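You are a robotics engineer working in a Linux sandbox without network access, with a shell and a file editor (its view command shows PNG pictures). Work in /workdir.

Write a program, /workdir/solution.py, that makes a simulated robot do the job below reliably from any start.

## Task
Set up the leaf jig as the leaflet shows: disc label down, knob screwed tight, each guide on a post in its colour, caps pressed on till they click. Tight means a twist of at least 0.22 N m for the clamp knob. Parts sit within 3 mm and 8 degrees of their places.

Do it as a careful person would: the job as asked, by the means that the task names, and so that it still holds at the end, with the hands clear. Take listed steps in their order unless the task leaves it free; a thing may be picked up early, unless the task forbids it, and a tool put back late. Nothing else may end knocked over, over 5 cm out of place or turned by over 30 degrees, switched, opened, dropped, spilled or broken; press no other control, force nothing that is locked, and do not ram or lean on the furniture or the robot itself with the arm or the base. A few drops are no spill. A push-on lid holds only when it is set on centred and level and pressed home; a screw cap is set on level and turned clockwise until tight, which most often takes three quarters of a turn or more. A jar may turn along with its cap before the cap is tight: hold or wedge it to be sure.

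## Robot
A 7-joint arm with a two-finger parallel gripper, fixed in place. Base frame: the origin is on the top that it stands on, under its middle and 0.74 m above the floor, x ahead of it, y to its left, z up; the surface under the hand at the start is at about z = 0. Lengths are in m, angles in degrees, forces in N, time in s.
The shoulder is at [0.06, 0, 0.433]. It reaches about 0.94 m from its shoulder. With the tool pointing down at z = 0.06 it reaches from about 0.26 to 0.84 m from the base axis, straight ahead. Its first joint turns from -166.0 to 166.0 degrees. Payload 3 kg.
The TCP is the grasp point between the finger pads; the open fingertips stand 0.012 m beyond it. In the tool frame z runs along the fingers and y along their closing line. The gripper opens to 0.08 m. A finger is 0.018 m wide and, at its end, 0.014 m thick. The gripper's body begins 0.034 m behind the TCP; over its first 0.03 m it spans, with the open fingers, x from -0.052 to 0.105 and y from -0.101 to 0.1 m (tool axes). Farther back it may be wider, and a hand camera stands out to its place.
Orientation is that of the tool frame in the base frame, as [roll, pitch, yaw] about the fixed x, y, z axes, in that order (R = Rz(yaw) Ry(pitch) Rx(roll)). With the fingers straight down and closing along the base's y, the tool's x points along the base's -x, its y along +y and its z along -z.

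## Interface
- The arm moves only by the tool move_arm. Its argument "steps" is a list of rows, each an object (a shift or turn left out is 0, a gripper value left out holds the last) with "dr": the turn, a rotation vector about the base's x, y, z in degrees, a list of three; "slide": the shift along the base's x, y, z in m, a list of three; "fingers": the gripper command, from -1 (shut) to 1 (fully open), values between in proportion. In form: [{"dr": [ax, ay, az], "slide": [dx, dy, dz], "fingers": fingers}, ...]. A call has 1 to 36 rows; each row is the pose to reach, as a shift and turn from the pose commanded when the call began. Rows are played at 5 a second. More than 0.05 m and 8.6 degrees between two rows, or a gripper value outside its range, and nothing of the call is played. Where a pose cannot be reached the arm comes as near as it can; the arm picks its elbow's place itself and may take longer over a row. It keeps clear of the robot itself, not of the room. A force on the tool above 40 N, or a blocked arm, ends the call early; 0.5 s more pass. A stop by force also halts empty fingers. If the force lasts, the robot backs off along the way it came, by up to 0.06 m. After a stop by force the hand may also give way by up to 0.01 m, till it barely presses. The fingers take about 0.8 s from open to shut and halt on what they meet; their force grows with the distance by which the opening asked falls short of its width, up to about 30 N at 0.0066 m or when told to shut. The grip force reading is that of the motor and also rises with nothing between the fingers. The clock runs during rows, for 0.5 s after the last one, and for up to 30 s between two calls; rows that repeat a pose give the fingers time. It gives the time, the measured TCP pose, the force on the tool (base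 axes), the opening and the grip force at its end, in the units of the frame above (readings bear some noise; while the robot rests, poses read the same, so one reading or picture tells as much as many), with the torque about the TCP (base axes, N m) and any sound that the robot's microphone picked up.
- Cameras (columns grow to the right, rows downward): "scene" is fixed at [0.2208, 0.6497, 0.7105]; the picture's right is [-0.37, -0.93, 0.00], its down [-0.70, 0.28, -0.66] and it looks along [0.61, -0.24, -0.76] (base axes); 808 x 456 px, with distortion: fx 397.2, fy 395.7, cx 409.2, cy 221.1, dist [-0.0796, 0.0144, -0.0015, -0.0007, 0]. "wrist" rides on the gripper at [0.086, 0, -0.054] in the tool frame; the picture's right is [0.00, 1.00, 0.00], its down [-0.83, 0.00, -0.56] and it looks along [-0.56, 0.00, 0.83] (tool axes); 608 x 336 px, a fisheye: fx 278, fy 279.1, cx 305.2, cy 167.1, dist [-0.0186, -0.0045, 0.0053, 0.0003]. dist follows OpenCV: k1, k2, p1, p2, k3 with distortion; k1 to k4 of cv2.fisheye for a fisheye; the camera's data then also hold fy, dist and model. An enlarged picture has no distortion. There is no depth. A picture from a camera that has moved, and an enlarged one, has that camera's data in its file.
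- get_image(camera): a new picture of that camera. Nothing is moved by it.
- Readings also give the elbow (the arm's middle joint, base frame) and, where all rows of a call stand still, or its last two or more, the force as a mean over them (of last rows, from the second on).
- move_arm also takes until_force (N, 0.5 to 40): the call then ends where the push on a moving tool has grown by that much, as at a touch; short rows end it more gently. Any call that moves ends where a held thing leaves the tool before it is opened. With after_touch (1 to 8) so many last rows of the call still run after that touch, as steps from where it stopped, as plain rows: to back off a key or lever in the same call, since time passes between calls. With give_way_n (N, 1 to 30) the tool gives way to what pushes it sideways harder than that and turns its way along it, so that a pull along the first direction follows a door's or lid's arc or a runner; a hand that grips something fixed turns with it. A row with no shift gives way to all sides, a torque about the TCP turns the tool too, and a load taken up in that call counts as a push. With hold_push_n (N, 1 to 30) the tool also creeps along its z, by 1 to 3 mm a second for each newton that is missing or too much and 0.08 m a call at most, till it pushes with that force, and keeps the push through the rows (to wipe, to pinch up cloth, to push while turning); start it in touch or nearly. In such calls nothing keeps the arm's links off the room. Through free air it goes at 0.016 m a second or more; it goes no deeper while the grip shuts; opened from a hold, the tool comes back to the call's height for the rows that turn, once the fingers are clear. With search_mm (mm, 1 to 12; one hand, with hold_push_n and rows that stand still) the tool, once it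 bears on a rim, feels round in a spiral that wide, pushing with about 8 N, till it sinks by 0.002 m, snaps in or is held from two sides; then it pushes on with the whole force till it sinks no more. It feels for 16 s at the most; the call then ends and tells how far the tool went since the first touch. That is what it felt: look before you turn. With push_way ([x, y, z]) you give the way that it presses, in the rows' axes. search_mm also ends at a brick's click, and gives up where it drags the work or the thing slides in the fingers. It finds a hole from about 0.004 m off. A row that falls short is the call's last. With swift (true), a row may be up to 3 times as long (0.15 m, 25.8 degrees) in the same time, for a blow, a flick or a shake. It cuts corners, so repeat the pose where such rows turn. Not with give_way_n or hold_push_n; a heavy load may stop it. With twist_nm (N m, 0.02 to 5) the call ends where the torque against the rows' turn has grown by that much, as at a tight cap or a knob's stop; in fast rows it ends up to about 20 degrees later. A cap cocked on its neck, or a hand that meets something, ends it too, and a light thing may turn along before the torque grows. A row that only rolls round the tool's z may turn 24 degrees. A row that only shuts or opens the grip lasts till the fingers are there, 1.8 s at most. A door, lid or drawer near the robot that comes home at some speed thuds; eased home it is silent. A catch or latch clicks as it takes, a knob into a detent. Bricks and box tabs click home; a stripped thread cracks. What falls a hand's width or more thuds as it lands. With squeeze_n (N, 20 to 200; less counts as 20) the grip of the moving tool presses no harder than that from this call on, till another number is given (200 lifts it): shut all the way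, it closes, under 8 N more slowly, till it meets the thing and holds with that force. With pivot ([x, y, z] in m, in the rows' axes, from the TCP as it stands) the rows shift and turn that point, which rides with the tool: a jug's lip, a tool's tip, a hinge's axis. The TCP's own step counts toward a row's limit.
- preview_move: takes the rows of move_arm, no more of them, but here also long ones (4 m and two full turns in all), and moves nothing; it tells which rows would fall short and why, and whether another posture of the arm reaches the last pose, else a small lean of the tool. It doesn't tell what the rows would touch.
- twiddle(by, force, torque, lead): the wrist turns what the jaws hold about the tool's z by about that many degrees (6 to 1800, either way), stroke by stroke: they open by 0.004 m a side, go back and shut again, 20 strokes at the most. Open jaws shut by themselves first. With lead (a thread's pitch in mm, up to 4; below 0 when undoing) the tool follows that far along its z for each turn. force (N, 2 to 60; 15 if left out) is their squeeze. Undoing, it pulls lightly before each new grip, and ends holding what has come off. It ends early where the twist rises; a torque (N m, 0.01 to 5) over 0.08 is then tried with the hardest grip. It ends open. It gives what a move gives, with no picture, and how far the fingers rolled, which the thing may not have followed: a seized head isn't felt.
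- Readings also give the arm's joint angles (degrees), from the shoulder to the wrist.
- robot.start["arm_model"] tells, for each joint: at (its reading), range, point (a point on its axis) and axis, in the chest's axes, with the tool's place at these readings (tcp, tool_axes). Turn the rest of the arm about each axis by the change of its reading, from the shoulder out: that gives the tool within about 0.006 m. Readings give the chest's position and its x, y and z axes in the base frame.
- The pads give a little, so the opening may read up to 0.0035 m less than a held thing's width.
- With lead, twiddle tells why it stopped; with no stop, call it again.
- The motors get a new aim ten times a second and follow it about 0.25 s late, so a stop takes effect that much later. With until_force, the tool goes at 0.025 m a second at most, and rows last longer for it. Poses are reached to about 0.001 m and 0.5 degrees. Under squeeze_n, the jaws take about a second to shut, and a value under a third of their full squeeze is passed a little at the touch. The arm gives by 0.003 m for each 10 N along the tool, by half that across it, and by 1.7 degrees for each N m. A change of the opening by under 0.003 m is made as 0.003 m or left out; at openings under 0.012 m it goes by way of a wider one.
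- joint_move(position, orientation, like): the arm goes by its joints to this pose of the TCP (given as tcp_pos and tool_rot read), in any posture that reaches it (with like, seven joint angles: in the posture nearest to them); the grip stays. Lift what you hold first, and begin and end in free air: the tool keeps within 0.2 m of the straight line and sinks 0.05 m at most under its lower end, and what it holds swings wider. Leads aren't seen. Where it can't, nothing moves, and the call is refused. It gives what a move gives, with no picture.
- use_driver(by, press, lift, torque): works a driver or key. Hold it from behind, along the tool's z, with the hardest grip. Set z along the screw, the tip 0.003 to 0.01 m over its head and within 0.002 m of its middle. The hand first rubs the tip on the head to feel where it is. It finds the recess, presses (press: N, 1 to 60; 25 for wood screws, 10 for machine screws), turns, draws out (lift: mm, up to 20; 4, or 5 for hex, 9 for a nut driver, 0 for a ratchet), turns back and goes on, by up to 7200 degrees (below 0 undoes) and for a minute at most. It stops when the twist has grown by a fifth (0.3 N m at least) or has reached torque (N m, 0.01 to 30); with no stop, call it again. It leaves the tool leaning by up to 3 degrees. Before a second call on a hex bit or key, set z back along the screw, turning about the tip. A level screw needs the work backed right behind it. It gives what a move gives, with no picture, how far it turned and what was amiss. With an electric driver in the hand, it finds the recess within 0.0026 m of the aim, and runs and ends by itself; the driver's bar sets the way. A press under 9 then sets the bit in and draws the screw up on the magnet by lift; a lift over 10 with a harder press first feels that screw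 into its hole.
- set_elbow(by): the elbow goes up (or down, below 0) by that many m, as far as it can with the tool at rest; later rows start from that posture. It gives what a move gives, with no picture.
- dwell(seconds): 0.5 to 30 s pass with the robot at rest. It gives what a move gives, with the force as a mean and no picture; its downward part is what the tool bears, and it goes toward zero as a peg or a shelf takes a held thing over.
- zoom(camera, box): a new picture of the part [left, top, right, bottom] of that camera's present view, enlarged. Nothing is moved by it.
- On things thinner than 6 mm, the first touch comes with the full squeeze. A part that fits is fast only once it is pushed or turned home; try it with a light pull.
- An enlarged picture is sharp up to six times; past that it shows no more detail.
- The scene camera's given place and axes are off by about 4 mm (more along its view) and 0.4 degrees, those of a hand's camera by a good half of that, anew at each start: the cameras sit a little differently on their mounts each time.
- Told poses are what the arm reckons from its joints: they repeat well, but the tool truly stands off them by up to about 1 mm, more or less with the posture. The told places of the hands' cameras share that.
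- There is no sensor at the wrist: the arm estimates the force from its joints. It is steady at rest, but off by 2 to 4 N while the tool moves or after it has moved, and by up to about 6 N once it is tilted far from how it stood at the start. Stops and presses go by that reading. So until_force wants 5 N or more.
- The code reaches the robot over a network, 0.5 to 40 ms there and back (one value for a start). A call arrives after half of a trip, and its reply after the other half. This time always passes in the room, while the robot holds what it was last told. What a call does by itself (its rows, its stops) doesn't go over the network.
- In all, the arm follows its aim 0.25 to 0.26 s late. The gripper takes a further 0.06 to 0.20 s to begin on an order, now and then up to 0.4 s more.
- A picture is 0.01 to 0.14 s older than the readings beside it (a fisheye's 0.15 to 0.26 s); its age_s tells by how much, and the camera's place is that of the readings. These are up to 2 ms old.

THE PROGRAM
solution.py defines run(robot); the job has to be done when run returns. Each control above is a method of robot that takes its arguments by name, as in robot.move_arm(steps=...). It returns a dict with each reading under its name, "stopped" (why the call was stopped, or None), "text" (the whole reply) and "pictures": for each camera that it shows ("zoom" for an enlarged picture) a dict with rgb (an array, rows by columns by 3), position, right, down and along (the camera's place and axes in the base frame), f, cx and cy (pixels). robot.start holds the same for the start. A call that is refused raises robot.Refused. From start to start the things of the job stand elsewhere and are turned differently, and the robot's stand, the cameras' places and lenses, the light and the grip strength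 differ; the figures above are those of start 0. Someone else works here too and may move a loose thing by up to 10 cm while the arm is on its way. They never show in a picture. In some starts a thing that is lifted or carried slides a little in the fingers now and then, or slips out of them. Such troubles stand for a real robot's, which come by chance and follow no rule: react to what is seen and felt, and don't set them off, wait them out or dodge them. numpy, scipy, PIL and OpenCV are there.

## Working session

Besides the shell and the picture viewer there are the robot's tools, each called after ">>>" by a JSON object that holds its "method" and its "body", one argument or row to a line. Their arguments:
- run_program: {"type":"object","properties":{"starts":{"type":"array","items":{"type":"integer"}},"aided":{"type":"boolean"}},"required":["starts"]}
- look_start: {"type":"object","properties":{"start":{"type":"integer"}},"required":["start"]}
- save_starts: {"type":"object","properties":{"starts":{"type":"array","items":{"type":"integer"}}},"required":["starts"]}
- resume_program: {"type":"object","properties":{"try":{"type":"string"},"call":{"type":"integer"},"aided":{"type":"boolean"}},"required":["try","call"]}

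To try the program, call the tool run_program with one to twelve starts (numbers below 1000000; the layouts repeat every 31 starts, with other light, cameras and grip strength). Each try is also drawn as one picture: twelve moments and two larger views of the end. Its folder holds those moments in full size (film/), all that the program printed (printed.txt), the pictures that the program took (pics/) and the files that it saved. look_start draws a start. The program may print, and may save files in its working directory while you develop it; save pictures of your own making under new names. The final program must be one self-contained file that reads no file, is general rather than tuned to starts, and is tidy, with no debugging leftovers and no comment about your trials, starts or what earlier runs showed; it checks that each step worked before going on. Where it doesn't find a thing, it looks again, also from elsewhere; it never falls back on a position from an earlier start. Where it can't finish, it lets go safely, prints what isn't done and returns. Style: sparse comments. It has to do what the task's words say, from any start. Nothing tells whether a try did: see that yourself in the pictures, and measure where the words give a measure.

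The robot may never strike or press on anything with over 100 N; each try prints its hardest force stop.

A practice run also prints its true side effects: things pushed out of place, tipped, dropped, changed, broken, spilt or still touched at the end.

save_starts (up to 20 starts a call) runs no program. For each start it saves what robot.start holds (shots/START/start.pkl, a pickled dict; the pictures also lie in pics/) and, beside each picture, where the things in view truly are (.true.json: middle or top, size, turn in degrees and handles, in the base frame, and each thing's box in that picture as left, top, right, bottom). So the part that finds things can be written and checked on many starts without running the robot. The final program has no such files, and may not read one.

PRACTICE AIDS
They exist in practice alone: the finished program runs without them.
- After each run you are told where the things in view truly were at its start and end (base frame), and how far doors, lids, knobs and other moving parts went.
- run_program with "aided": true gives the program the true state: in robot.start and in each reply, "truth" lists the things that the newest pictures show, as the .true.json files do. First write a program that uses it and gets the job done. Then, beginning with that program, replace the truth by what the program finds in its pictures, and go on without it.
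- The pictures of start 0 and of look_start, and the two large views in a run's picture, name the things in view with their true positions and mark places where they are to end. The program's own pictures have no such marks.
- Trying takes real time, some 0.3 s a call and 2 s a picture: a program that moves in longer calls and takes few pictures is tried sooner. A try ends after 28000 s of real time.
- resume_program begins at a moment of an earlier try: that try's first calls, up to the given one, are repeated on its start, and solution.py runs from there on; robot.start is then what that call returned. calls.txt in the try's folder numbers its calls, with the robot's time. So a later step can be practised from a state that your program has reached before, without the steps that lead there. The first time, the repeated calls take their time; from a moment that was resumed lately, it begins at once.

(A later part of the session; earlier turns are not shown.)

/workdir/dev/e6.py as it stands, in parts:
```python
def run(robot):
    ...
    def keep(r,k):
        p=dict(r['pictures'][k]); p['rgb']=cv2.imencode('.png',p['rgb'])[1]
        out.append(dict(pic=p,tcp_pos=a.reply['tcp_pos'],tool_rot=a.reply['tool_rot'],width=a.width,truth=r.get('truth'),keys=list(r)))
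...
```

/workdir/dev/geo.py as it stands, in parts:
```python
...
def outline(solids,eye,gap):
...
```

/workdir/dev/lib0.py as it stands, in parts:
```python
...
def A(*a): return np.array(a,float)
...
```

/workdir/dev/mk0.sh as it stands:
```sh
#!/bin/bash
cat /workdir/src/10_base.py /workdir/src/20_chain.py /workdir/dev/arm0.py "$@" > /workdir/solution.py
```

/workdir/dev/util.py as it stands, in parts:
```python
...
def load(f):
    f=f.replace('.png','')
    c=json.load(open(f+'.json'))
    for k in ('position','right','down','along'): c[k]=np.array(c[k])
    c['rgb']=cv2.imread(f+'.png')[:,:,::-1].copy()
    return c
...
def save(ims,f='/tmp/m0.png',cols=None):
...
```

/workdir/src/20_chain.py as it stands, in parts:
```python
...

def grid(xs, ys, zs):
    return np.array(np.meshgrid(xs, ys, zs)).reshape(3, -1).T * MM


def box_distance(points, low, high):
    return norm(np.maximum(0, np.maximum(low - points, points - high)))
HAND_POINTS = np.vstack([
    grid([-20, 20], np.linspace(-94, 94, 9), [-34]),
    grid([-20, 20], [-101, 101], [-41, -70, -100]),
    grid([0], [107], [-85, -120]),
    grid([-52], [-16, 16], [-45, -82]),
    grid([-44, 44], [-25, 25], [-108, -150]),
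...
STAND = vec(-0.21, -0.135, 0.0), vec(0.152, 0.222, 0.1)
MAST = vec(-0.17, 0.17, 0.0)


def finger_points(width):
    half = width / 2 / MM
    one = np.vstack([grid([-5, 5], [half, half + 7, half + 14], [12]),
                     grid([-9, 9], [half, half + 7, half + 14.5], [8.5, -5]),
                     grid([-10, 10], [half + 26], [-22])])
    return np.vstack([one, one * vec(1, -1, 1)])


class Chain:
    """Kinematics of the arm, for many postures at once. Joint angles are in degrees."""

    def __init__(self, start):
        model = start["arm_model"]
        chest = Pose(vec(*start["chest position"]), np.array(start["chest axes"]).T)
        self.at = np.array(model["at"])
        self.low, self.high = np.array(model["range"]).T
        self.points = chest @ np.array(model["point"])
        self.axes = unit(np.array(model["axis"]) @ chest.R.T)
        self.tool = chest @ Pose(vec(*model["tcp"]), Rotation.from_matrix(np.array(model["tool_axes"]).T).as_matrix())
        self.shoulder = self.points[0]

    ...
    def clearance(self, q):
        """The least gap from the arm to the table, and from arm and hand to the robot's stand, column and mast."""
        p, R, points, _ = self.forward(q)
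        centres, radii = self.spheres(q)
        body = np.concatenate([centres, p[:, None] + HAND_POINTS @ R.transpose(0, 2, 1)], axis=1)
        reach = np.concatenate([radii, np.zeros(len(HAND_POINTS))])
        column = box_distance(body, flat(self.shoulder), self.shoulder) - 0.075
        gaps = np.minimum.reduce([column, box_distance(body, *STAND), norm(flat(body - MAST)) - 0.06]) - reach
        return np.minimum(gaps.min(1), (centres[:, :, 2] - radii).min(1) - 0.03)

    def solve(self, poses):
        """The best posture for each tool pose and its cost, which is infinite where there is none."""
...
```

View /tmp/m0.png

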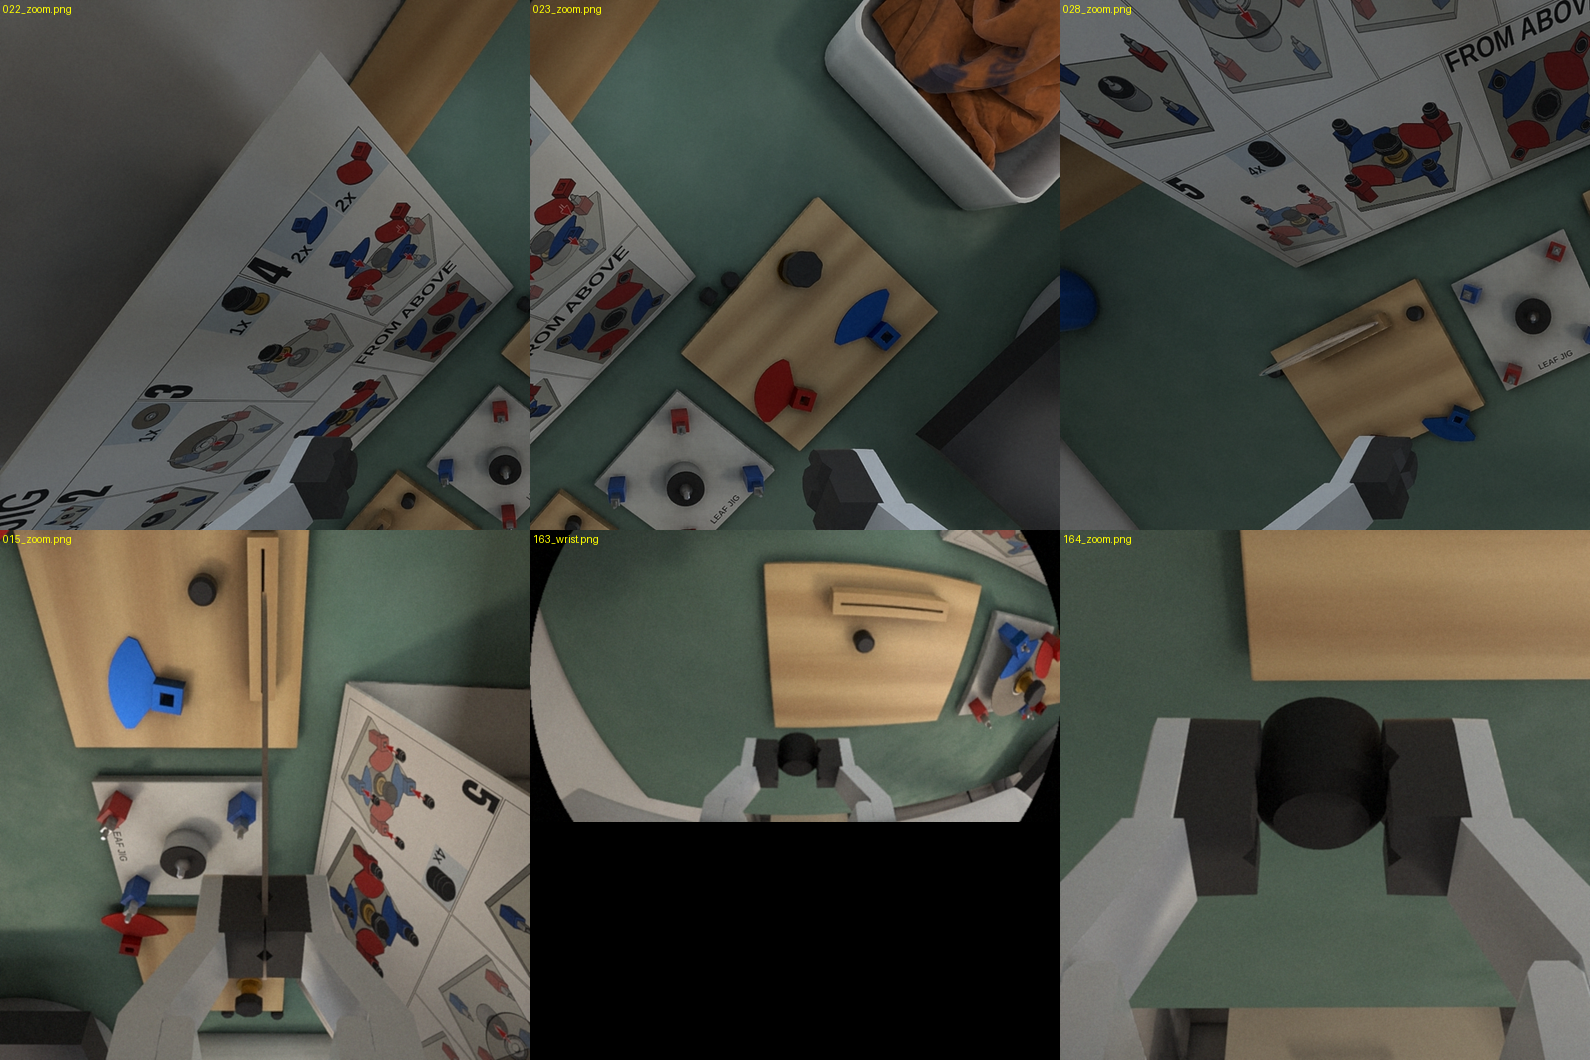

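```bash
cd /workdir/src; cat > 10_base.py <<'E'
"""Sets up the leaf jig: the disc, the clamp knob, four arc guides and four post caps.

Things are found by fitting their shapes to pictures of the wrist camera. A part that lies badly for its seat is
first stood upright on a free patch of the table.
"""
from collections import namedtuple
from functools import cached_property, lru_cache
from itertools import combinations, product

import cv2
import numpy as np
from scipy import ndimage
from scipy.spatial import ConvexHull
from scipy.spatial.transform import Rotation

MM = 1e-3
X, Y, Z = np.eye(3)


class Trouble(Exception):
    """A step went wrong in a way that another look and another try may mend."""


def vec(*values):
    return np.array(values, float)


def norm(v):
    return np.linalg.norm(v, axis=-1)


def dot(a, b):
    return (a * b).sum(-1)


def unit(v):
    return np.asarray(v, float) / np.maximum(norm(v), 1e-12)[..., None]


def flat(v):
    return v * vec(1, 1, 0)


def turn(axis, degrees):
    return Rotation.from_rotvec(unit(axis) * np.asarray(degrees)[..., None], degrees=True).as_matrix()


def heading(v):
    return np.degrees(np.arctan2(v[1], v[0]))


def towards(degrees):
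    return turn(Z, degrees) @ X


def angle(a, b):
    return np.degrees(np.arccos(np.clip(dot(unit(a), unit(b)), -1, 1)))


def tool_down(yaw, lean=0.0):
    """Fingers down with the camera's side towards yaw; a positive lean swings the hand that way over the fingers."""
    return turn(Z, yaw) @ turn(X, 180) @ turn(Y, -np.asarray(lean))


def grid(xs, ys, zs):
    return np.array(list(product(xs, ys, zs))) * MM


class Pose(namedtuple("Pose", "p R")):
    def __matmul__(self, other):
        if isinstance(other, Pose):
            return Pose(self.p + self.R @ other.p, self.R @ other.R)
        return self.p + other @ self.R.T

    @property
    def inverse(self):
        return Pose(-self.R.T @ self.p, self.R.T)

    def shifted(self, by):
        return Pose(self.p + by, self.R)

    def turned(self, R, about):
        return Pose(about + R @ (self.p - about), R @ self.R)

    def nudged(self, x, about, axes=np.eye(3)):
        """Shifted by x[:3] mm and turned by x[3:6] degrees, both along the given axes."""
        spin = Rotation.from_rotvec(axes @ x[3:6], degrees=True).as_matrix()
        return self.turned(spin, about).shifted(axes @ x[:3] * MM)

    def turn_to(self, other):
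        return Rotation.from_matrix(other.R @ self.R.T).as_rotvec(degrees=True)


def standing(p, yaw=0.0):
    return Pose(p, turn(Z, yaw))


def tool_pose(reply):
    return Pose(vec(*reply["tcp_pos"]), Rotation.from_euler("xyz", reply["tool_rot"], degrees=True).as_matrix())
E
cat > 15_shapes.py <<'E'


# ---------------------------------------------------------------- shapes

class Solid:
    """A convex body of one paint."""

    def __init__(self, paint, *points):
        points = np.vstack(points)
        hull = ConvexHull(points)
        faces = hull.equations
        edges = np.array([(corners[k - 1], corners[k - 2], i, j)
                          for i, (corners, beside) in enumerate(zip(hull.simplices, hull.neighbors))
                          for k, j in enumerate(beside) if j > i and faces[i, :3] @ faces[j, :3] < 0.99999])
        self.paint, self.points = paint, points[hull.vertices]
        self.ends, self.sides = points[edges[:, :2]], faces[edges[:, 2:]]
        self.faces = np.unique(faces.round(7), axis=0)
        self.middle = self.points.mean(0)
        self.radius = norm(self.points - self.middle).max()

    def entry(self, eye, rays):
        """The multiple of each ray at which it enters the solid, infinite for a miss."""
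        ranges = np.full(len(rays), np.inf)
        near = norm(np.cross(self.middle - eye, rays)) < self.radius * norm(rays)
        rate = rays[near] @ self.faces[:, :3].T
        t = -(self.faces @ np.append(eye, 1)) / np.where(np.abs(rate) < 1e-12, 1e-12, rate)
        enter, leave = np.where(rate < 0, t, -np.inf).max(1), np.where(rate >= 0, t, np.inf).min(1)
        ranges[near] = np.where((0 < enter) & (enter < leave), enter, np.inf)
        return ranges

    def contour(self, eye, spacing):
        """Points on the outline as seen from eye, with the directions along it and out of it."""
        facing = self.sides @ np.append(eye, 1) > 0
        rim = facing[:, 0] != facing[:, 1]
        a, b = self.ends[rim, 0], self.ends[rim, 1]
        run = np.cumsum(norm(b - a))
        marks = np.arange(spacing / 2, run[-1], spacing)
        k = np.searchsorted(run, marks)
        along = unit(b - a)[k]
        points = b[k] - along * (run[k] - marks)[:, None]
        outward = unit(np.cross(along, points - eye))
        return points, along, outward * np.sign(dot(outward, points - self.middle))[:, None]


def corners(shape):
    return np.vstack([solid.points for solid in shape])


def first_hit(scene, eye, rays):
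    """For a list of (shape, pose): how far each ray gets, and which of all their solids it meets (-1: none)."""
    ranges = np.array([solid.entry(pose.inverse @ eye, rays @ pose.R) for shape, pose in scene for solid in shape])
    nearest = ranges.min(0)
    return nearest, np.where(np.isfinite(nearest), ranges.argmin(0), -1)


def ring(radius, z, sides=32):
    return radius * MM * towards(np.arange(sides) * 360 / sides) + z * MM * Z


def lathe(paint, *profile, sides=32):
    return Solid(paint, *[ring(radius, z, sides) for radius, z in profile])


def square(half, *zs):
    return grid([-half, half], [-half, half], zs)


POST_RADIUS, BOARD, TALL = 77.15 * MM, 12 * MM, 0.27
DISC_LEVEL, GUIDE_LEVEL, CAP_LEVEL = 36.6 * MM, 37.3 * MM, 51.2 * MM
POSTS = {0: "red", 90: "blue", 180: "red", 270: "blue"}


def jig_shape():
    """The jig's x runs along the diagonal with the red posts."""
    plate = np.vstack([square(75, 2, 11.3), square(74.3, 12)]) @ turn(Z, 45)
    solids = [Solid("white", plate), lathe("plain", (21, 12), (21, 34)), lathe("black", (21, 34), (21, 36)),
              lathe("plain", (7.3, 36), (7.3, 38.5), (3, 43.3), sides=12), lathe("plain", (3, 43), (3, 51.5), sides=8)]
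    for bearing, colour in POSTS.items():
        foot = POST_RADIUS * towards(bearing)
        solids += [Solid(colour, square(8.85, 12, 37.25) + foot), Solid("plain", square(4.45, 37.25, 50) + foot),
                   Solid("plain", square(2.3, 50, 58.7) + foot)]
    return solids


def guide_shape(colour, tip):
    """The origin is under the middle of the block, and x points along the leaf."""
    radius = ((tip - 31.5) ** 2 + 37.5 ** 2) / (2 * (tip - 31.5))
    span = np.degrees(np.arcsin(37.5 / radius))
    arc = (radius * towards(np.linspace(-span, span, 15)) + (tip - radius) * X) * MM
    leaf = np.vstack([arc, grid([10.9], [-10.9, 10.9], [0]), grid([25], [-36, 36], [0])])
    return [Solid(colour, square(10.9, 0, 12.8)), Solid(colour, leaf, leaf + 1.6 * MM * Z)]


@lru_cache(64)
def hand_shape(millimetres):
    solids = [Solid("plain", grid([-22, 22], [-101, 101], [-34, -100]))]
    for side in (1, -1):
        def block(xs, ys, zs):
            return grid(xs, side * (millimetres / 2 + vec(*ys)), zs)
        solids += [Solid("black", block([-8.8, 8.8], [0, 8.3], [-5.8, 8.5]), block([-5, 5], [0, 8.3], [12])),
                   Solid("black", block([8, 8.8], [8, 9.6], [-5.8, 8.5])),
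                   Solid("plain", block([-8.7, 8.7], [8.3, 14.5], [-5.8, 8.5]), block([-5, 5], [8.3, 14.5], [12])),
                   Solid("plain", block([-8.7, 8.7], [8.5, 15], [-5.8]), block([-11, 11], [14, 28], [-24, -34]))]
    return solids


JIG = jig_shape()
BARE_DISC = [lathe("beige", (60, -0.6), (60, 0.6), sides=72)]
LABEL = [lathe("white", (60, -0.6), (60, 0.6), sides=72), lathe("blue", (57.5, 0.6), (57.5, 0.65), sides=72),
         lathe("white", (55.3, 0.65), (55.3, 0.7), sides=72)]
RACK = [Solid("plain", grid([-11, 11], [-52, 52], [12, 32]))]
IN_RACK = Pose(71 * MM * Z, turn(Y, 90))

# A grip is the middle of what the pads take, the line on which they close, and the width.
Grip = namedtuple("Grip", "middle across width")
Kind = namedtuple("Kind", "name shape paints is_round grips depths entry")


def round_grips(height, width):
    return [Grip(height * MM * Z, towards(bearing), width * MM) for bearing in range(0, 360, 10)]


def guide_kind(colour, tip):
    grips = [Grip(6.5 * MM * Z, across, 21.8 * MM) for across in (Y, -Y, X, -X)]
    return Kind(f"{colour} guide", guide_shape(colour, tip), [colour], False, grips, (7.8, 8.6, 6), 21.5 * MM)


GUIDES = {"red": guide_kind("red", 51.6), "blue": guide_kind("blue", 44.9)}
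CAP = Kind("cap", [lathe("black", (8.5, 0), (9, 0.5), (9, 12), (6.5, 14.5))], ["black"], True,
           round_grips(7.25, 18) + [Grip(7.25 * MM * Z, way * Z, 14.5 * MM) for way in (1, -1)], (7, 8.2, 5.5), 8 * MM)
KNOB = Kind("knob", [lathe("brass", (17, 0), (17, 3)), lathe("brass", (10.5, 3), (10.5, 19.6)),
                     lathe("black", (17.95, 19.6), (17.95, 33), sides=8)], ["black", "brass"], True,
            round_grips(26.3, 35), (2.5, 5, 7.5), 14.5 * MM)
DISC = Kind("disc", BARE_DISC, [], True, [], (), 15 * MM)
E
cat > 30_sight.py <<'E'


# ---------------------------------------------------------------- pictures

class Eye:
    """What all pictures of the wrist camera share: its place on the hand and its colour cast."""

    def __init__(self, start):
        picture = start["pictures"]["wrist"]
        axes = Rotation.from_matrix(np.column_stack([picture[k] for k in ("right", "down", "along")])).as_matrix()
        self.mount = tool_pose(start).inverse @ Pose(vec(*picture["position"]), axes)
        self.cast = vec(0, 0)

    def balance(self, views):
        """Takes the colour cast from the green table top."""
        hues = np.vstack([chroma(view.smooth).reshape(-1, 2) for view in views])
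        green = (hues[:, 0] < -0.09) & (norm(hues - TABLE_HUE) < 0.2)
        if green.any():
            self.cast = np.median(hues[green], axis=0) - TABLE_HUE


TABLE_HUE = vec(-0.18, -0.16)


def chroma(rgb):
    return np.log((rgb[..., ::2] + 4) / (rgb[..., 1:2] + 4))


def disk(radius):
    size = 2 * max(0, round(radius)) + 1
    return cv2.getStructuringElement(cv2.MORPH_ELLIPSE, (size, size))


def morph(mask, operation, radius):
    return cv2.morphologyEx(mask.astype(np.uint8), operation, disk(radius)) > 0


class View:
    """One picture, with the pose of the hand that took it and what that hand hid."""

    def __init__(self, picture, eye, hand, carried):
        self.rgb, self.eye, self.hand, self.carried = np.asarray(picture["rgb"]), eye, hand, carried
        self.size = np.array(self.rgb.shape[1::-1])
        self.focal = vec(picture["f"], picture.get("fy", picture["f"]))
        self.middle = vec(picture["cx"], picture["cy"])
        self.bend = np.append(1, picture["dist"])[::-1] if picture.get("model") == "fisheye" else None

    @property
    def camera(self):
        return self.hand @ self.eye.mount

    @property
    def smooth(self):
        return cv2.GaussianBlur(self.rgb.astype(np.float32), (0, 0), np.clip(self.focal[0] / 700, 0.7, 2))

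    def radius(self, theta):
        return np.tan(theta) if self.bend is None else theta * np.polyval(self.bend, theta ** 2)

    def project(self, local):
        aside = np.maximum(norm(local[..., :2]), 1e-9)
        theta = np.minimum(np.arctan2(aside, local[..., 2]), 1.5)
        return self.middle + self.focal * local[..., :2] * (self.radius(theta) / aside)[..., None]

    def pixels(self, points):
        return self.project(self.camera.inverse @ points)

    def rays(self, pixels):
        offset, thetas = (pixels - self.middle) / self.focal, np.linspace(0, 1.45, 3000)
        theta = np.interp(norm(offset), self.radius(thetas), thetas)[..., None]
        return np.concatenate([unit(offset) * np.sin(theta), np.cos(theta)], axis=-1) @ self.camera.R.T

    def scale(self, point):
        """Pixels to a metre at that point."""
        return self.focal[0] / norm(point - self.camera.p)

    def inside(self, pixels, margin=0):
        return ((pixels >= margin) & (pixels <= self.size - 1 - margin)).all(-1)

    def sample(self, image, points, outside=0):
        pixels = self.pixels(points)
        u, v = np.moveaxis(np.clip(pixels.round().astype(int), 0, self.size - 1), -1, 0)
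        return np.where(self.inside(pixels), image[v, u], outside)

    def silhouette(self, scene, grow=4):
        columns, rows = -(-self.size // 3)
        pixels = np.dstack(np.meshgrid(np.arange(columns), np.arange(rows))).reshape(-1, 2) * 3.0 + 1
        hit = first_hit(scene, self.camera.p, self.rays(pixels))[1].reshape(rows, columns) >= 0
        return morph(hit.repeat(3, 0).repeat(3, 1)[:self.size[1], :self.size[0]], cv2.MORPH_DILATE, grow)

    @cached_property
    def open(self):
        """The pixels that show the room."""
        shown = ~self.silhouette(self.carried, self.focal[0] / 45)
        if self.bend is not None:
            shown &= norm(np.dstack(np.meshgrid(*map(np.arange, self.size))) - self.middle) < self.size[0] / 2 - 6
        return shown

    @cached_property
    def masks(self):
        rgb = self.smooth
        u, v = np.moveaxis(chroma(rgb) - self.eye.cast.astype(np.float32), -1, 0)
        green = (u < -0.095) & (u > -0.45) & (np.abs(v + 0.16) < 0.2)
        wood = (u > 0.14) & (u < 0.5) & (v < -0.22) & (v > -0.7) & (v < -0.8 * u)
        lit = np.where(wood, rgb[..., 1] / 1.25, rgb[..., 1])[(green | wood) & self.open]
        light = rgb.max(-1) / (np.median(lit) if len(lit) else 80)
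        neutral = np.hypot(u - 0.04, v + 0.07) < 0.16
        masks = {"green": green & (light > 0.3), "wood": wood & (light > 0.62), "white": neutral & (light > 0.9),
                 "red": (u > 0.6) & (u + v > 0.45), "blue": (v - u > 0.7) & (v > 0.25), "bluish": v - u > 0.1,
                 "brass": (v < -0.75) & (u > 0.1) & (u + v < -0.3),
                 "black": (light < 0.66) & (np.hypot(u - 0.06, v + 0.1) < 0.3) & ~(green & (light > 0.3))}
        return {paint: mask & self.open for paint, mask in masks.items()}

    @cached_property
    def floor(self):
        """Per pixel the height of the bare table or board that it shows, infinite where it shows anything else."""
        seam = self.focal[0] / 200
        bare = morph(self.masks["green"] | self.masks["wood"], cv2.MORPH_CLOSE, seam)
        _, labels, stats, _ = cv2.connectedComponentsWithStats(morph(bare, cv2.MORPH_OPEN, seam).astype(np.uint8))
        bare &= (labels > 0) & (stats[labels, cv2.CC_STAT_AREA] > 1500)
        table = morph(self.masks["green"], cv2.MORPH_OPEN, seam)
        return np.where(bare, np.where(table, 0, BOARD), np.inf).astype(np.float32)


# ---------------------------------------------------------------- fitting shapes to pictures

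TINTS = {
    "red": lambda r, g, b: 2 * (r - g) / (r + g + b + 20),
    "blue": lambda r, g, b: 2 * (b - r) / (r + g + b + 20),
    "brass": lambda r, g, b: 2 * (r - b) / (r + g + b + 20),
    "beige": lambda r, g, b: 6 * (r - b) / (r + g + b + 20),
    "black": lambda r, g, b: -np.log(np.maximum(np.maximum(r, g), b) + 8),
    "white": lambda r, g, b: np.log(np.minimum(np.minimum(r, g), b) + 8),
}
Sighting = namedtuple("Sighting", "view camera shape pose others")
Fit = namedtuple("Fit", "pose score")


def visible_outline(shape, pose, others, eye):
    """The parts of a shape's outline that stand against another paint and that nothing hides."""
    spacing = max(solid.radius for solid in shape) / 25
    pieces = [(*solid.contour(pose.inverse @ eye, spacing), k) for k, solid in enumerate(shape) if solid.paint in TINTS]
    points, along, outward = (np.vstack([piece[k] for piece in pieces]) for k in range(3))
    owner = np.concatenate([np.full(len(piece[0]), piece[3]) for piece in pieces])
    scene = [(shape, pose), *others]
    paints = np.array([solid.paint for solids, _ in scene for solid in solids] + ["none"])
    rays = pose @ (points + vec(-0.2, 0.4, 1)[:, None, None] * MM * outward) - eye
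    ranges, met = (a.reshape(3, -1) for a in first_hit(scene, eye, rays.reshape(-1, 3)))
    clear = (paints[met[1:]] != paints[owner]) & ((1 - ranges[1:]) * norm(rays[1:]) < 3 * MM)
    keep = (met[0] == owner) & clear.all(0)
    return points[keep], along[keep], outward[keep], paints[owner[keep]]


class Edges:
    """The edges of a picture that lie within reach (mm) of a shape's outline."""

    def __init__(self, sighting, reach):
        view, camera, shape, pose, others = sighting
        points, along, outward, paints = visible_outline(shape, pose, others, camera.p)
        local = camera.inverse @ pose
        at = view.project(local @ points)
        along, outward = (view.project(local @ (points + 0.1 * MM * way)) - at for way in (along, outward))
        normal = unit(along[:, ::-1] * vec(1, -1))
        scale = 10 * dot(outward, normal)
        normal, scale = normal * np.sign(scale)[:, None], np.abs(scale)
        keep = view.inside(at, 5)
        self.points, self.normal, self.scale, paints, at, along = (
            a[keep] for a in (points, normal, scale, paints, at, unit(along)))
        self.found, self.sharp = at, np.zeros(len(at), bool)
        if len(at):
            self.search(view.rgb.astype(np.float32), along, paints, np.maximum(0.7, reach * self.scale / 14))

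    def search(self, rgb, along, paints, step):
        offsets = np.arange(-19, 20)
        spots = self.found[:, None] + (self.normal * step[:, None])[:, None] * offsets[:, None]
        profile = np.mean([cv2.remap(rgb, (spots + side * along[:, None]).astype(np.float32), None, cv2.INTER_LINEAR,
                                     borderMode=cv2.BORDER_REPLICATE) for side in (-2, -1, 0, 1, 2)], axis=0)
        tint = np.empty(profile.shape[:2])
        for paint in set(paints):
            tint[paints == paint] = TINTS[paint](*np.moveaxis(profile[paints == paint], -1, 0))
        drop, offsets = tint[:, :-6] - tint[:, 6:], offsets[3:-3]
        best = (drop * (1 - 0.6 * (offsets / 16) ** 2)).argmax(1)
        self.sharp = drop[np.arange(len(best)), best] > 0.11
        slope = norm(profile[:, 2:-4] - profile[:, 4:-2])
        peak = np.where(np.abs(offsets - offsets[best, None]) <= 3, slope, 0).argmax(1)
        weight = np.where(np.abs(offsets - offsets[peak, None]) <= 2, slope, 0) ** 2 + 1e-12
        self.found = self.found + self.normal * (step * (weight @ offsets) / weight.sum(1))[:, None]

    def misses(self, sighting):
        at = sighting.view.project((sighting.camera.inverse @ sighting.pose) @ self.points)
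        return dot(at - self.found, self.normal) / self.scale


def refine(sightings, slack, reaches):
    """Finds the x, of about the size of slack, that lays the outlines of sightings(x) on the pictures' edges.

    Also gives for each sighting the share of its outline that then lies on an edge.
    """
    x, slack = np.zeros(len(slack)), vec(*slack)
    for reach in reaches:
        edges = [Edges(sighting, reach) for sighting in sightings(x)]

        def misses(x):
            return np.concatenate([e.misses(sighting) for e, sighting in zip(edges, sightings(x))])

        miss = misses(x)
        J = np.column_stack([(misses(x + 0.01 * way) - miss) / 0.01 for way in np.eye(len(x))])
        trust = np.concatenate([e.sharp * 25 / max(len(e.sharp), 60) for e in edges])
        step, spread = np.zeros(len(x)), max(0.15, reach / 6)
        for width in (4, 2, 1, 1, 1):
            weighted = J.T * trust / ((width * spread) ** 2 + (miss + J @ step) ** 2)
            step = np.linalg.solve(weighted @ J + np.diag(slack ** -2), -weighted @ miss - x / slack ** 2)
        x = x + step
    agree = [e.sharp & (np.abs(e.misses(sighting)) < np.maximum(0.4, 1.2 / e.scale))
             for e, sighting in zip(edges, sightings(x))]
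    return x, vec(*[a.sum() / max(len(a), 12) for a in agree])


def fit(shape, pose, views, slack, reaches, others=(), axes=np.eye(3)):
    """Refines a pose that may be off by slack: three shifts in mm and three turns in degrees along axes."""
    middle, cameras = pose @ corners(shape).mean(0), [view.camera for view in views]
    sway = [0.5] * (3 * len(views)) if len(views) > 1 else []

    def sightings(x):
        moved, offsets = pose.nudged(x, middle, axes), x[6:].reshape(-1, 3) if sway else [0]
        return [Sighting(view, camera.shifted(offset * MM), shape, moved, [*others, *view.carried])
                for view, camera, offset in zip(views, cameras, offsets)]

    x, scores = refine(sightings, [*slack, *sway], reaches)
    return Fit(pose.nudged(x, middle, axes), scores.mean())


def blob_planes(view, paints, near):
    """The normals of planes through the camera that touch the blob of these paints nearest to a point."""
    scale = view.scale(near)
    mask = np.any([view.masks[paint] for paint in paints], axis=0)
    mask = morph(morph(mask, cv2.MORPH_CLOSE, 0.7 * MM * scale), cv2.MORPH_OPEN, 1.5 * MM * scale)
    contours = cv2.findContours(mask.astype(np.uint8), cv2.RETR_EXTERNAL, cv2.CHAIN_APPROX_NONE)[0]
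    depths = [(cv2.pointPolygonTest(c, view.pixels(near).tolist(), True), k) for k, c in enumerate(contours)
              if cv2.contourArea(c) > (10 * MM * scale) ** 2]
    if not depths or max(depths)[0] < -0.025 * scale:
        return None
    rays = view.rays(contours[max(depths)[1]][:, 0].astype(float))
    axis = unit(rays.mean(0))
    ways = turn(axis, np.arange(0, 360, 15)) @ unit(np.cross(axis, view.camera.R[:, 0]))
    return unit(ways - ((rays / (rays @ axis)[:, None]) @ ways.T).max(0)[:, None] * axis)


ALL_TURNS = Rotation.random(5000, random_state=1).as_matrix().astype(np.float32)


def guesses(kind, views, near):
    """Poses in which the part's hull would touch the rims of its blobs in two views."""
    points, seen = corners(kind.shape), []
    for view in views:
        normals = blob_planes(view, kind.paints, near)
        if normals is not None:
            reach = np.column_stack([(n @ ALL_TURNS @ points.T).max(1) for n in normals])
            seen.append((normals, normals @ view.camera.p - reach))
    found = []
    for a, b in combinations(seen, 2):
        normals, wanted = np.vstack([a[0], b[0]]), np.hstack([a[1], b[1]])
        places = wanted @ np.linalg.pinv(normals).T
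        miss = np.abs(places @ normals.T - wanted).mean(1)
        for _ in range(4):
            k = miss.argmin()
            found.append((miss[k], Pose(places[k], Rotation.from_matrix(ALL_TURNS[k]).as_matrix())))
            miss[alike(kind, ALL_TURNS, ALL_TURNS[k], 40)] = np.inf
    poses = []
    for miss, pose in sorted(found, key=lambda item: item[0]):
        if miss < 3 * MM and not any(alike(kind, pose.R, p.R, 20) and norm(pose.p - p.p) < 6 * MM for p in poses):
            poses.append(pose)
    return poses[:6]


def alike(kind, A, B, degrees):
    return (angle(A[..., 2], B[:, 2]) < degrees) & (kind.is_round | (angle(A[..., 0], B[:, 0]) < degrees))


def recognise(kind, views, near, others):
    """The pose near a point in which a part of this kind best explains the views."""
    fits = [fit(kind.shape, pose, views, [10] * 3 + [25] * 3, (6, 4, 2.5, 1.5, 1, 0.7), others)
            for pose in guesses(kind, views, near)]
    fits = [f for f in fits if -6 * MM < (f.pose @ corners(kind.shape))[:, 2].min() < 0.055]
    return max(fits, key=lambda f: f.score, default=Fit(None, 0.0))


def scan(view, probes, yaws, step=4 * MM):
    """The standing pose in which probes (paint, weight, points) best match one picture."""
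    count, pad = 260, 32
    low = flat(view.camera.p) - flat(vec(1, 1, 1)) * step * count / 2
    cells = low + step * np.dstack([*np.indices((count, count)), np.zeros((count, count))])

    @lru_cache(None)
    def layer(paint, z):
        mask = cv2.dilate(view.masks[paint].astype(np.float32), disk(paint == "bluish"))
        return cv2.GaussianBlur(view.sample(mask, cells + z * Z).astype(np.float32), (0, 0), 0.7)

    best = Fit(None, -np.inf)
    for yaw in yaws:
        total = np.zeros((count - 2 * pad,) * 2, np.float32)
        for paint, weight, points in probes:
            for x, y, z in points @ turn(Z, yaw).T:
                i, j = pad + round(x / step), pad + round(y / step)
                total += weight / len(points) * layer(paint, round(z, 3))[i:i + len(total), j:j + len(total)]
        if total.max() > best.score:
            i, j = np.unravel_index(total.argmax(), total.shape)
            best = Fit(standing(cells[i + pad, j + pad], yaw), total.max())
    return best


JIG_PROBES = [("red", 0.25, grid([-77, 77], [0], [28, 34])), ("blue", 0.25, grid([0], [-77, 77], [28, 34])),
              ("white", 0.5, np.vstack([grid([-68, 68], [-25, 0, 25], [12]) @ turn(Z, a) for a in (45, -45)])),
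              ("white", -0.5, np.vstack([grid([-86, 86], [-50, 0, 50], [12]) @ turn(Z, a) for a in (45, -45)]))]


def label_ring(radius, sides):
    points = IN_RACK @ ring(radius, 0, sides)
    return points[points[:, 2] > 40 * MM]


DISC_PROBES = [("bluish", 0.35, label_ring(56.4, 16)), ("white", 0.4, label_ring(49, 12)),
               ("wood", 0.25, grid([6, 25], [-40, 0, 40], [22])), ("bluish", -0.35, label_ring(47, 12)),
               ("white", -0.15, label_ring(68, 12))]


# ---------------------------------------------------------------- free space

class Relief:
    """For each cell of a map, the height up to which something may stand there."""

    LEVELS = vec(0, 4, 8, 12, 16, 20, 25, 31, 38, 46, 55, 65, 78, 92, 110, 130, 155, 180, 210, 240) * MM

    def __init__(self, middle, half, step):
        count = round(2 * half / step) + 1
        self.low, self.step = flat(middle - half), step
        self.cells = self.low + step * np.dstack([*np.indices((count, count)), np.zeros((count, count))])
        self.height = np.full((count, count), TALL, np.float32)
        self.grown = {}

    def carve(self, views):
        """What a sight line to the bare floor passes through is free. Fresh views overrule what was known."""
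        height, shown = np.full(self.height.shape, TALL, np.float32), np.zeros(self.height.shape, bool)
        for view in views:
            slope = norm(self.cells - flat(view.camera.p)) / view.camera.p[2]
            shown |= (slope < 1) & (view.sample(view.open, self.cells) > 0)
            for z in self.LEVELS:
                todo = (height > z + 1e-6) & (slope < 2)
                free = view.sample(view.floor, self.cells[todo] + z * Z, np.inf) <= z + 1e-6
                height[todo] = np.where(free, z, height[todo])
        self.set(np.where(shown, height, np.minimum(height, self.height)))

    def set(self, height):
        self.height, self.grown = height.astype(np.float32), {}

    def surface(self, scene, from_above=True):
        """The height of a scene's upper or lower side in each cell, NaN where it has none."""
        eye = flat(scene[0][1].p) + (20 if from_above else -20) * Z
        ranges = first_hit(scene, eye, self.cells.reshape(-1, 3) - eye)[0].reshape(self.height.shape)
        return np.where(np.isfinite(ranges), eye[2] * (1 - ranges), np.nan)

    def stamp(self, scene):
        top = self.surface(scene)
        self.set(np.where(np.isnan(top), self.height, top))

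    def holds(self, points):
        index = (points - self.low)[..., :2] / self.step
        return ((index >= 0) & (index <= len(self.height) - 1)).all(-1)

    def gap(self, points, margin):
        """How high each point is above all that stands within margin of it."""
        if margin not in self.grown:
            self.grown[margin] = cv2.dilate(self.height, disk(margin / self.step))
        index = np.clip(np.rint((points - self.low)[..., :2] / self.step).astype(int), 0, len(self.height) - 1)
        return points[..., 2] - self.grown[margin][index[..., 0], index[..., 1]]
E
python3 - <<'E'
import re
s=open('/workdir/src/20_chain.py').read()
s=s.replace('''def grid(xs, ys, zs):
    return np.array(np.meshgrid(xs, ys, zs)).reshape(3, -1).T * MM


''','')
a=s.index('def finger_points'); b=s.index('class Chain')
s=s[:a]+'''BALL = np.vstack([ring(1000, 0, 8), ring(707, -707, 6), -Z])


def finger_points(width):
    one = np.vstack([grid([-5, 0, 5], [0, 3.5, 7, 10.5, 14], [12]), grid([-9, 9], [0, 3.5, 7, 10.5, 14.5], [8.5]),
                     grid([-9, 9], [0, 5, 10, 14.5], [1, -6]), grid([-10, 0, 10], [20], [-14]),
                     grid([-11, 0, 11], [27], [-23])]) + width / 2 * Y
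    return np.vstack([one, one * vec(1, -1, 1)])


def carry(p, R, points):
    """Tool points as they stand at each of many tool poses."""
    return p[:, None] + points @ R.transpose(0, 2, 1)


'''+s[b:]
s=s.replace("MAST = vec(-0.17, 0.17, 0.0)\n\n\nBALL","MAST = vec(-0.17, 0.17, 0.0)\nBALL")
s=s.replace("p[:, None] + HAND_POINTS @ R.transpose(0, 2, 1)]","carry(p, R, HAND_POINTS)]")
open('/workdir/src/20_chain.py','w').write(s)
E
cat > /workdir/dev/t1.py <<'E'
import pickle,glob,sys,time
exec(''.join(open(f).read() for f in sorted(glob.glob('/workdir/src/[123]*.py'))))
from util import save
np.set_printoptions(suppress=True,precision=3,linewidth=170)
COL=dict(green=(0,160,0),wood=(200,160,90),white=(255,255,255),red=(255,0,0),bluish=(0,200,255),blue=(0,0,255),brass=(255,255,0),black=(255,0,255))
def lab(v):
    im=np.full(v.rgb.shape,70,np.uint8)
    for k,c in COL.items(): im[v.masks[k]]=c
    im[~v.open]=v.rgb[~v.open]
    return im
if __name__=='__main__':
  ims=[]
  for s in (0,1):
    st=pickle.load(open(f'/workdir/shots/{s}/start.pkl','rb')); eye=Eye(st); print(eye.mount.p)
    V=[]
    for x in pickle.load(open(f'/workdir/runs/010_start{s}/survey.pkl','rb')):
        p=dict(x['pic']); p['rgb']=cv2.imdecode(p['rgb'],1); h=tool_pose(x)
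        V.append(View(p,eye,h,[(hand_shape(80),h)]))
    W=V[::3]; eye.balance(W); print(eye.cast)
    t=time.time(); r=Relief(vec(.4,.3,0),.7,.004); r.carve(W); print(time.time()-t)
    for v in W:
        a=scan(v,JIG_PROBES,range(0,180,6)); b=scan(v,DISC_PROBES,range(0,360,8)); print(a.pose.p,round(heading(a.pose.R[:,0])),round(a.score,2),b.pose.p,round(heading(b.pose.R[:,0])),round(b.score,2))
    print(time.time()-t)
    hm=cv2.applyColorMap((np.sqrt(r.height/TALL)*255).astype(np.uint8),cv2.COLORMAP_JET)[::-1,::-1,::-1]
    k=2+s
    ims+=[lab(W[k-1]),lab(W[k]),lab(W[k+1]),lab(V[3*k+2])[100:436],lab(V[3*k+1])[200:536],hm[:336]]
  save(ims,cols=3)
E
cd /workdir/dev; python3 t1.py
```

```text
[ 0.085  0.    -0.055]
[-0.003  0.055]
1.1557698249816895
[0.495 0.076 0.   ] 48 0.39 [ 0.631 -0.332  0.   ] 136 0.54
[0.519 0.139 0.   ] 90 0.95 [0.527 0.119 0.   ] -112 0.42
[0.522 0.139 0.   ] 90 0.76 [0.538 0.099 0.   ] 120 0.38
[0.518 0.147 0.   ] 90 0.49 [0.71  0.279 0.   ] 88 0.41
[-0.005  0.756  0.   ] 42 0.22 [-0.073  0.376  0.   ] -40 0.35
[-0.017  0.255  0.   ] 72 0.25 [-0.005  0.267  0.   ] -120 0.38
2.566171169281006
[ 0.085  0.001 -0.056]
[-0.057  0.059]
1.2220370769500732
[ 0.771 -0.095  0.   ] 78 0.29 [ 0.667 -0.131  0.   ] 176 0.58
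[0.755 0.208 0.   ] 114 0.32 [0.675 0.132 0.   ] -176 0.57
[0.27  0.407 0.   ] 132 0.54 [0.678 0.007 0.   ] -176 0.53
[0.273 0.411 0.   ] 138 0.91 [0.285 0.403 0.   ] 136 0.42
[0.27  0.416 0.   ] 132 0.7 [0.618 0.78  0.   ] 168 0.44
[0.264 0.423 0.   ] 138 0.52 [0.216 0.439 0.   ] -16 0.38
2.57210111618042
```

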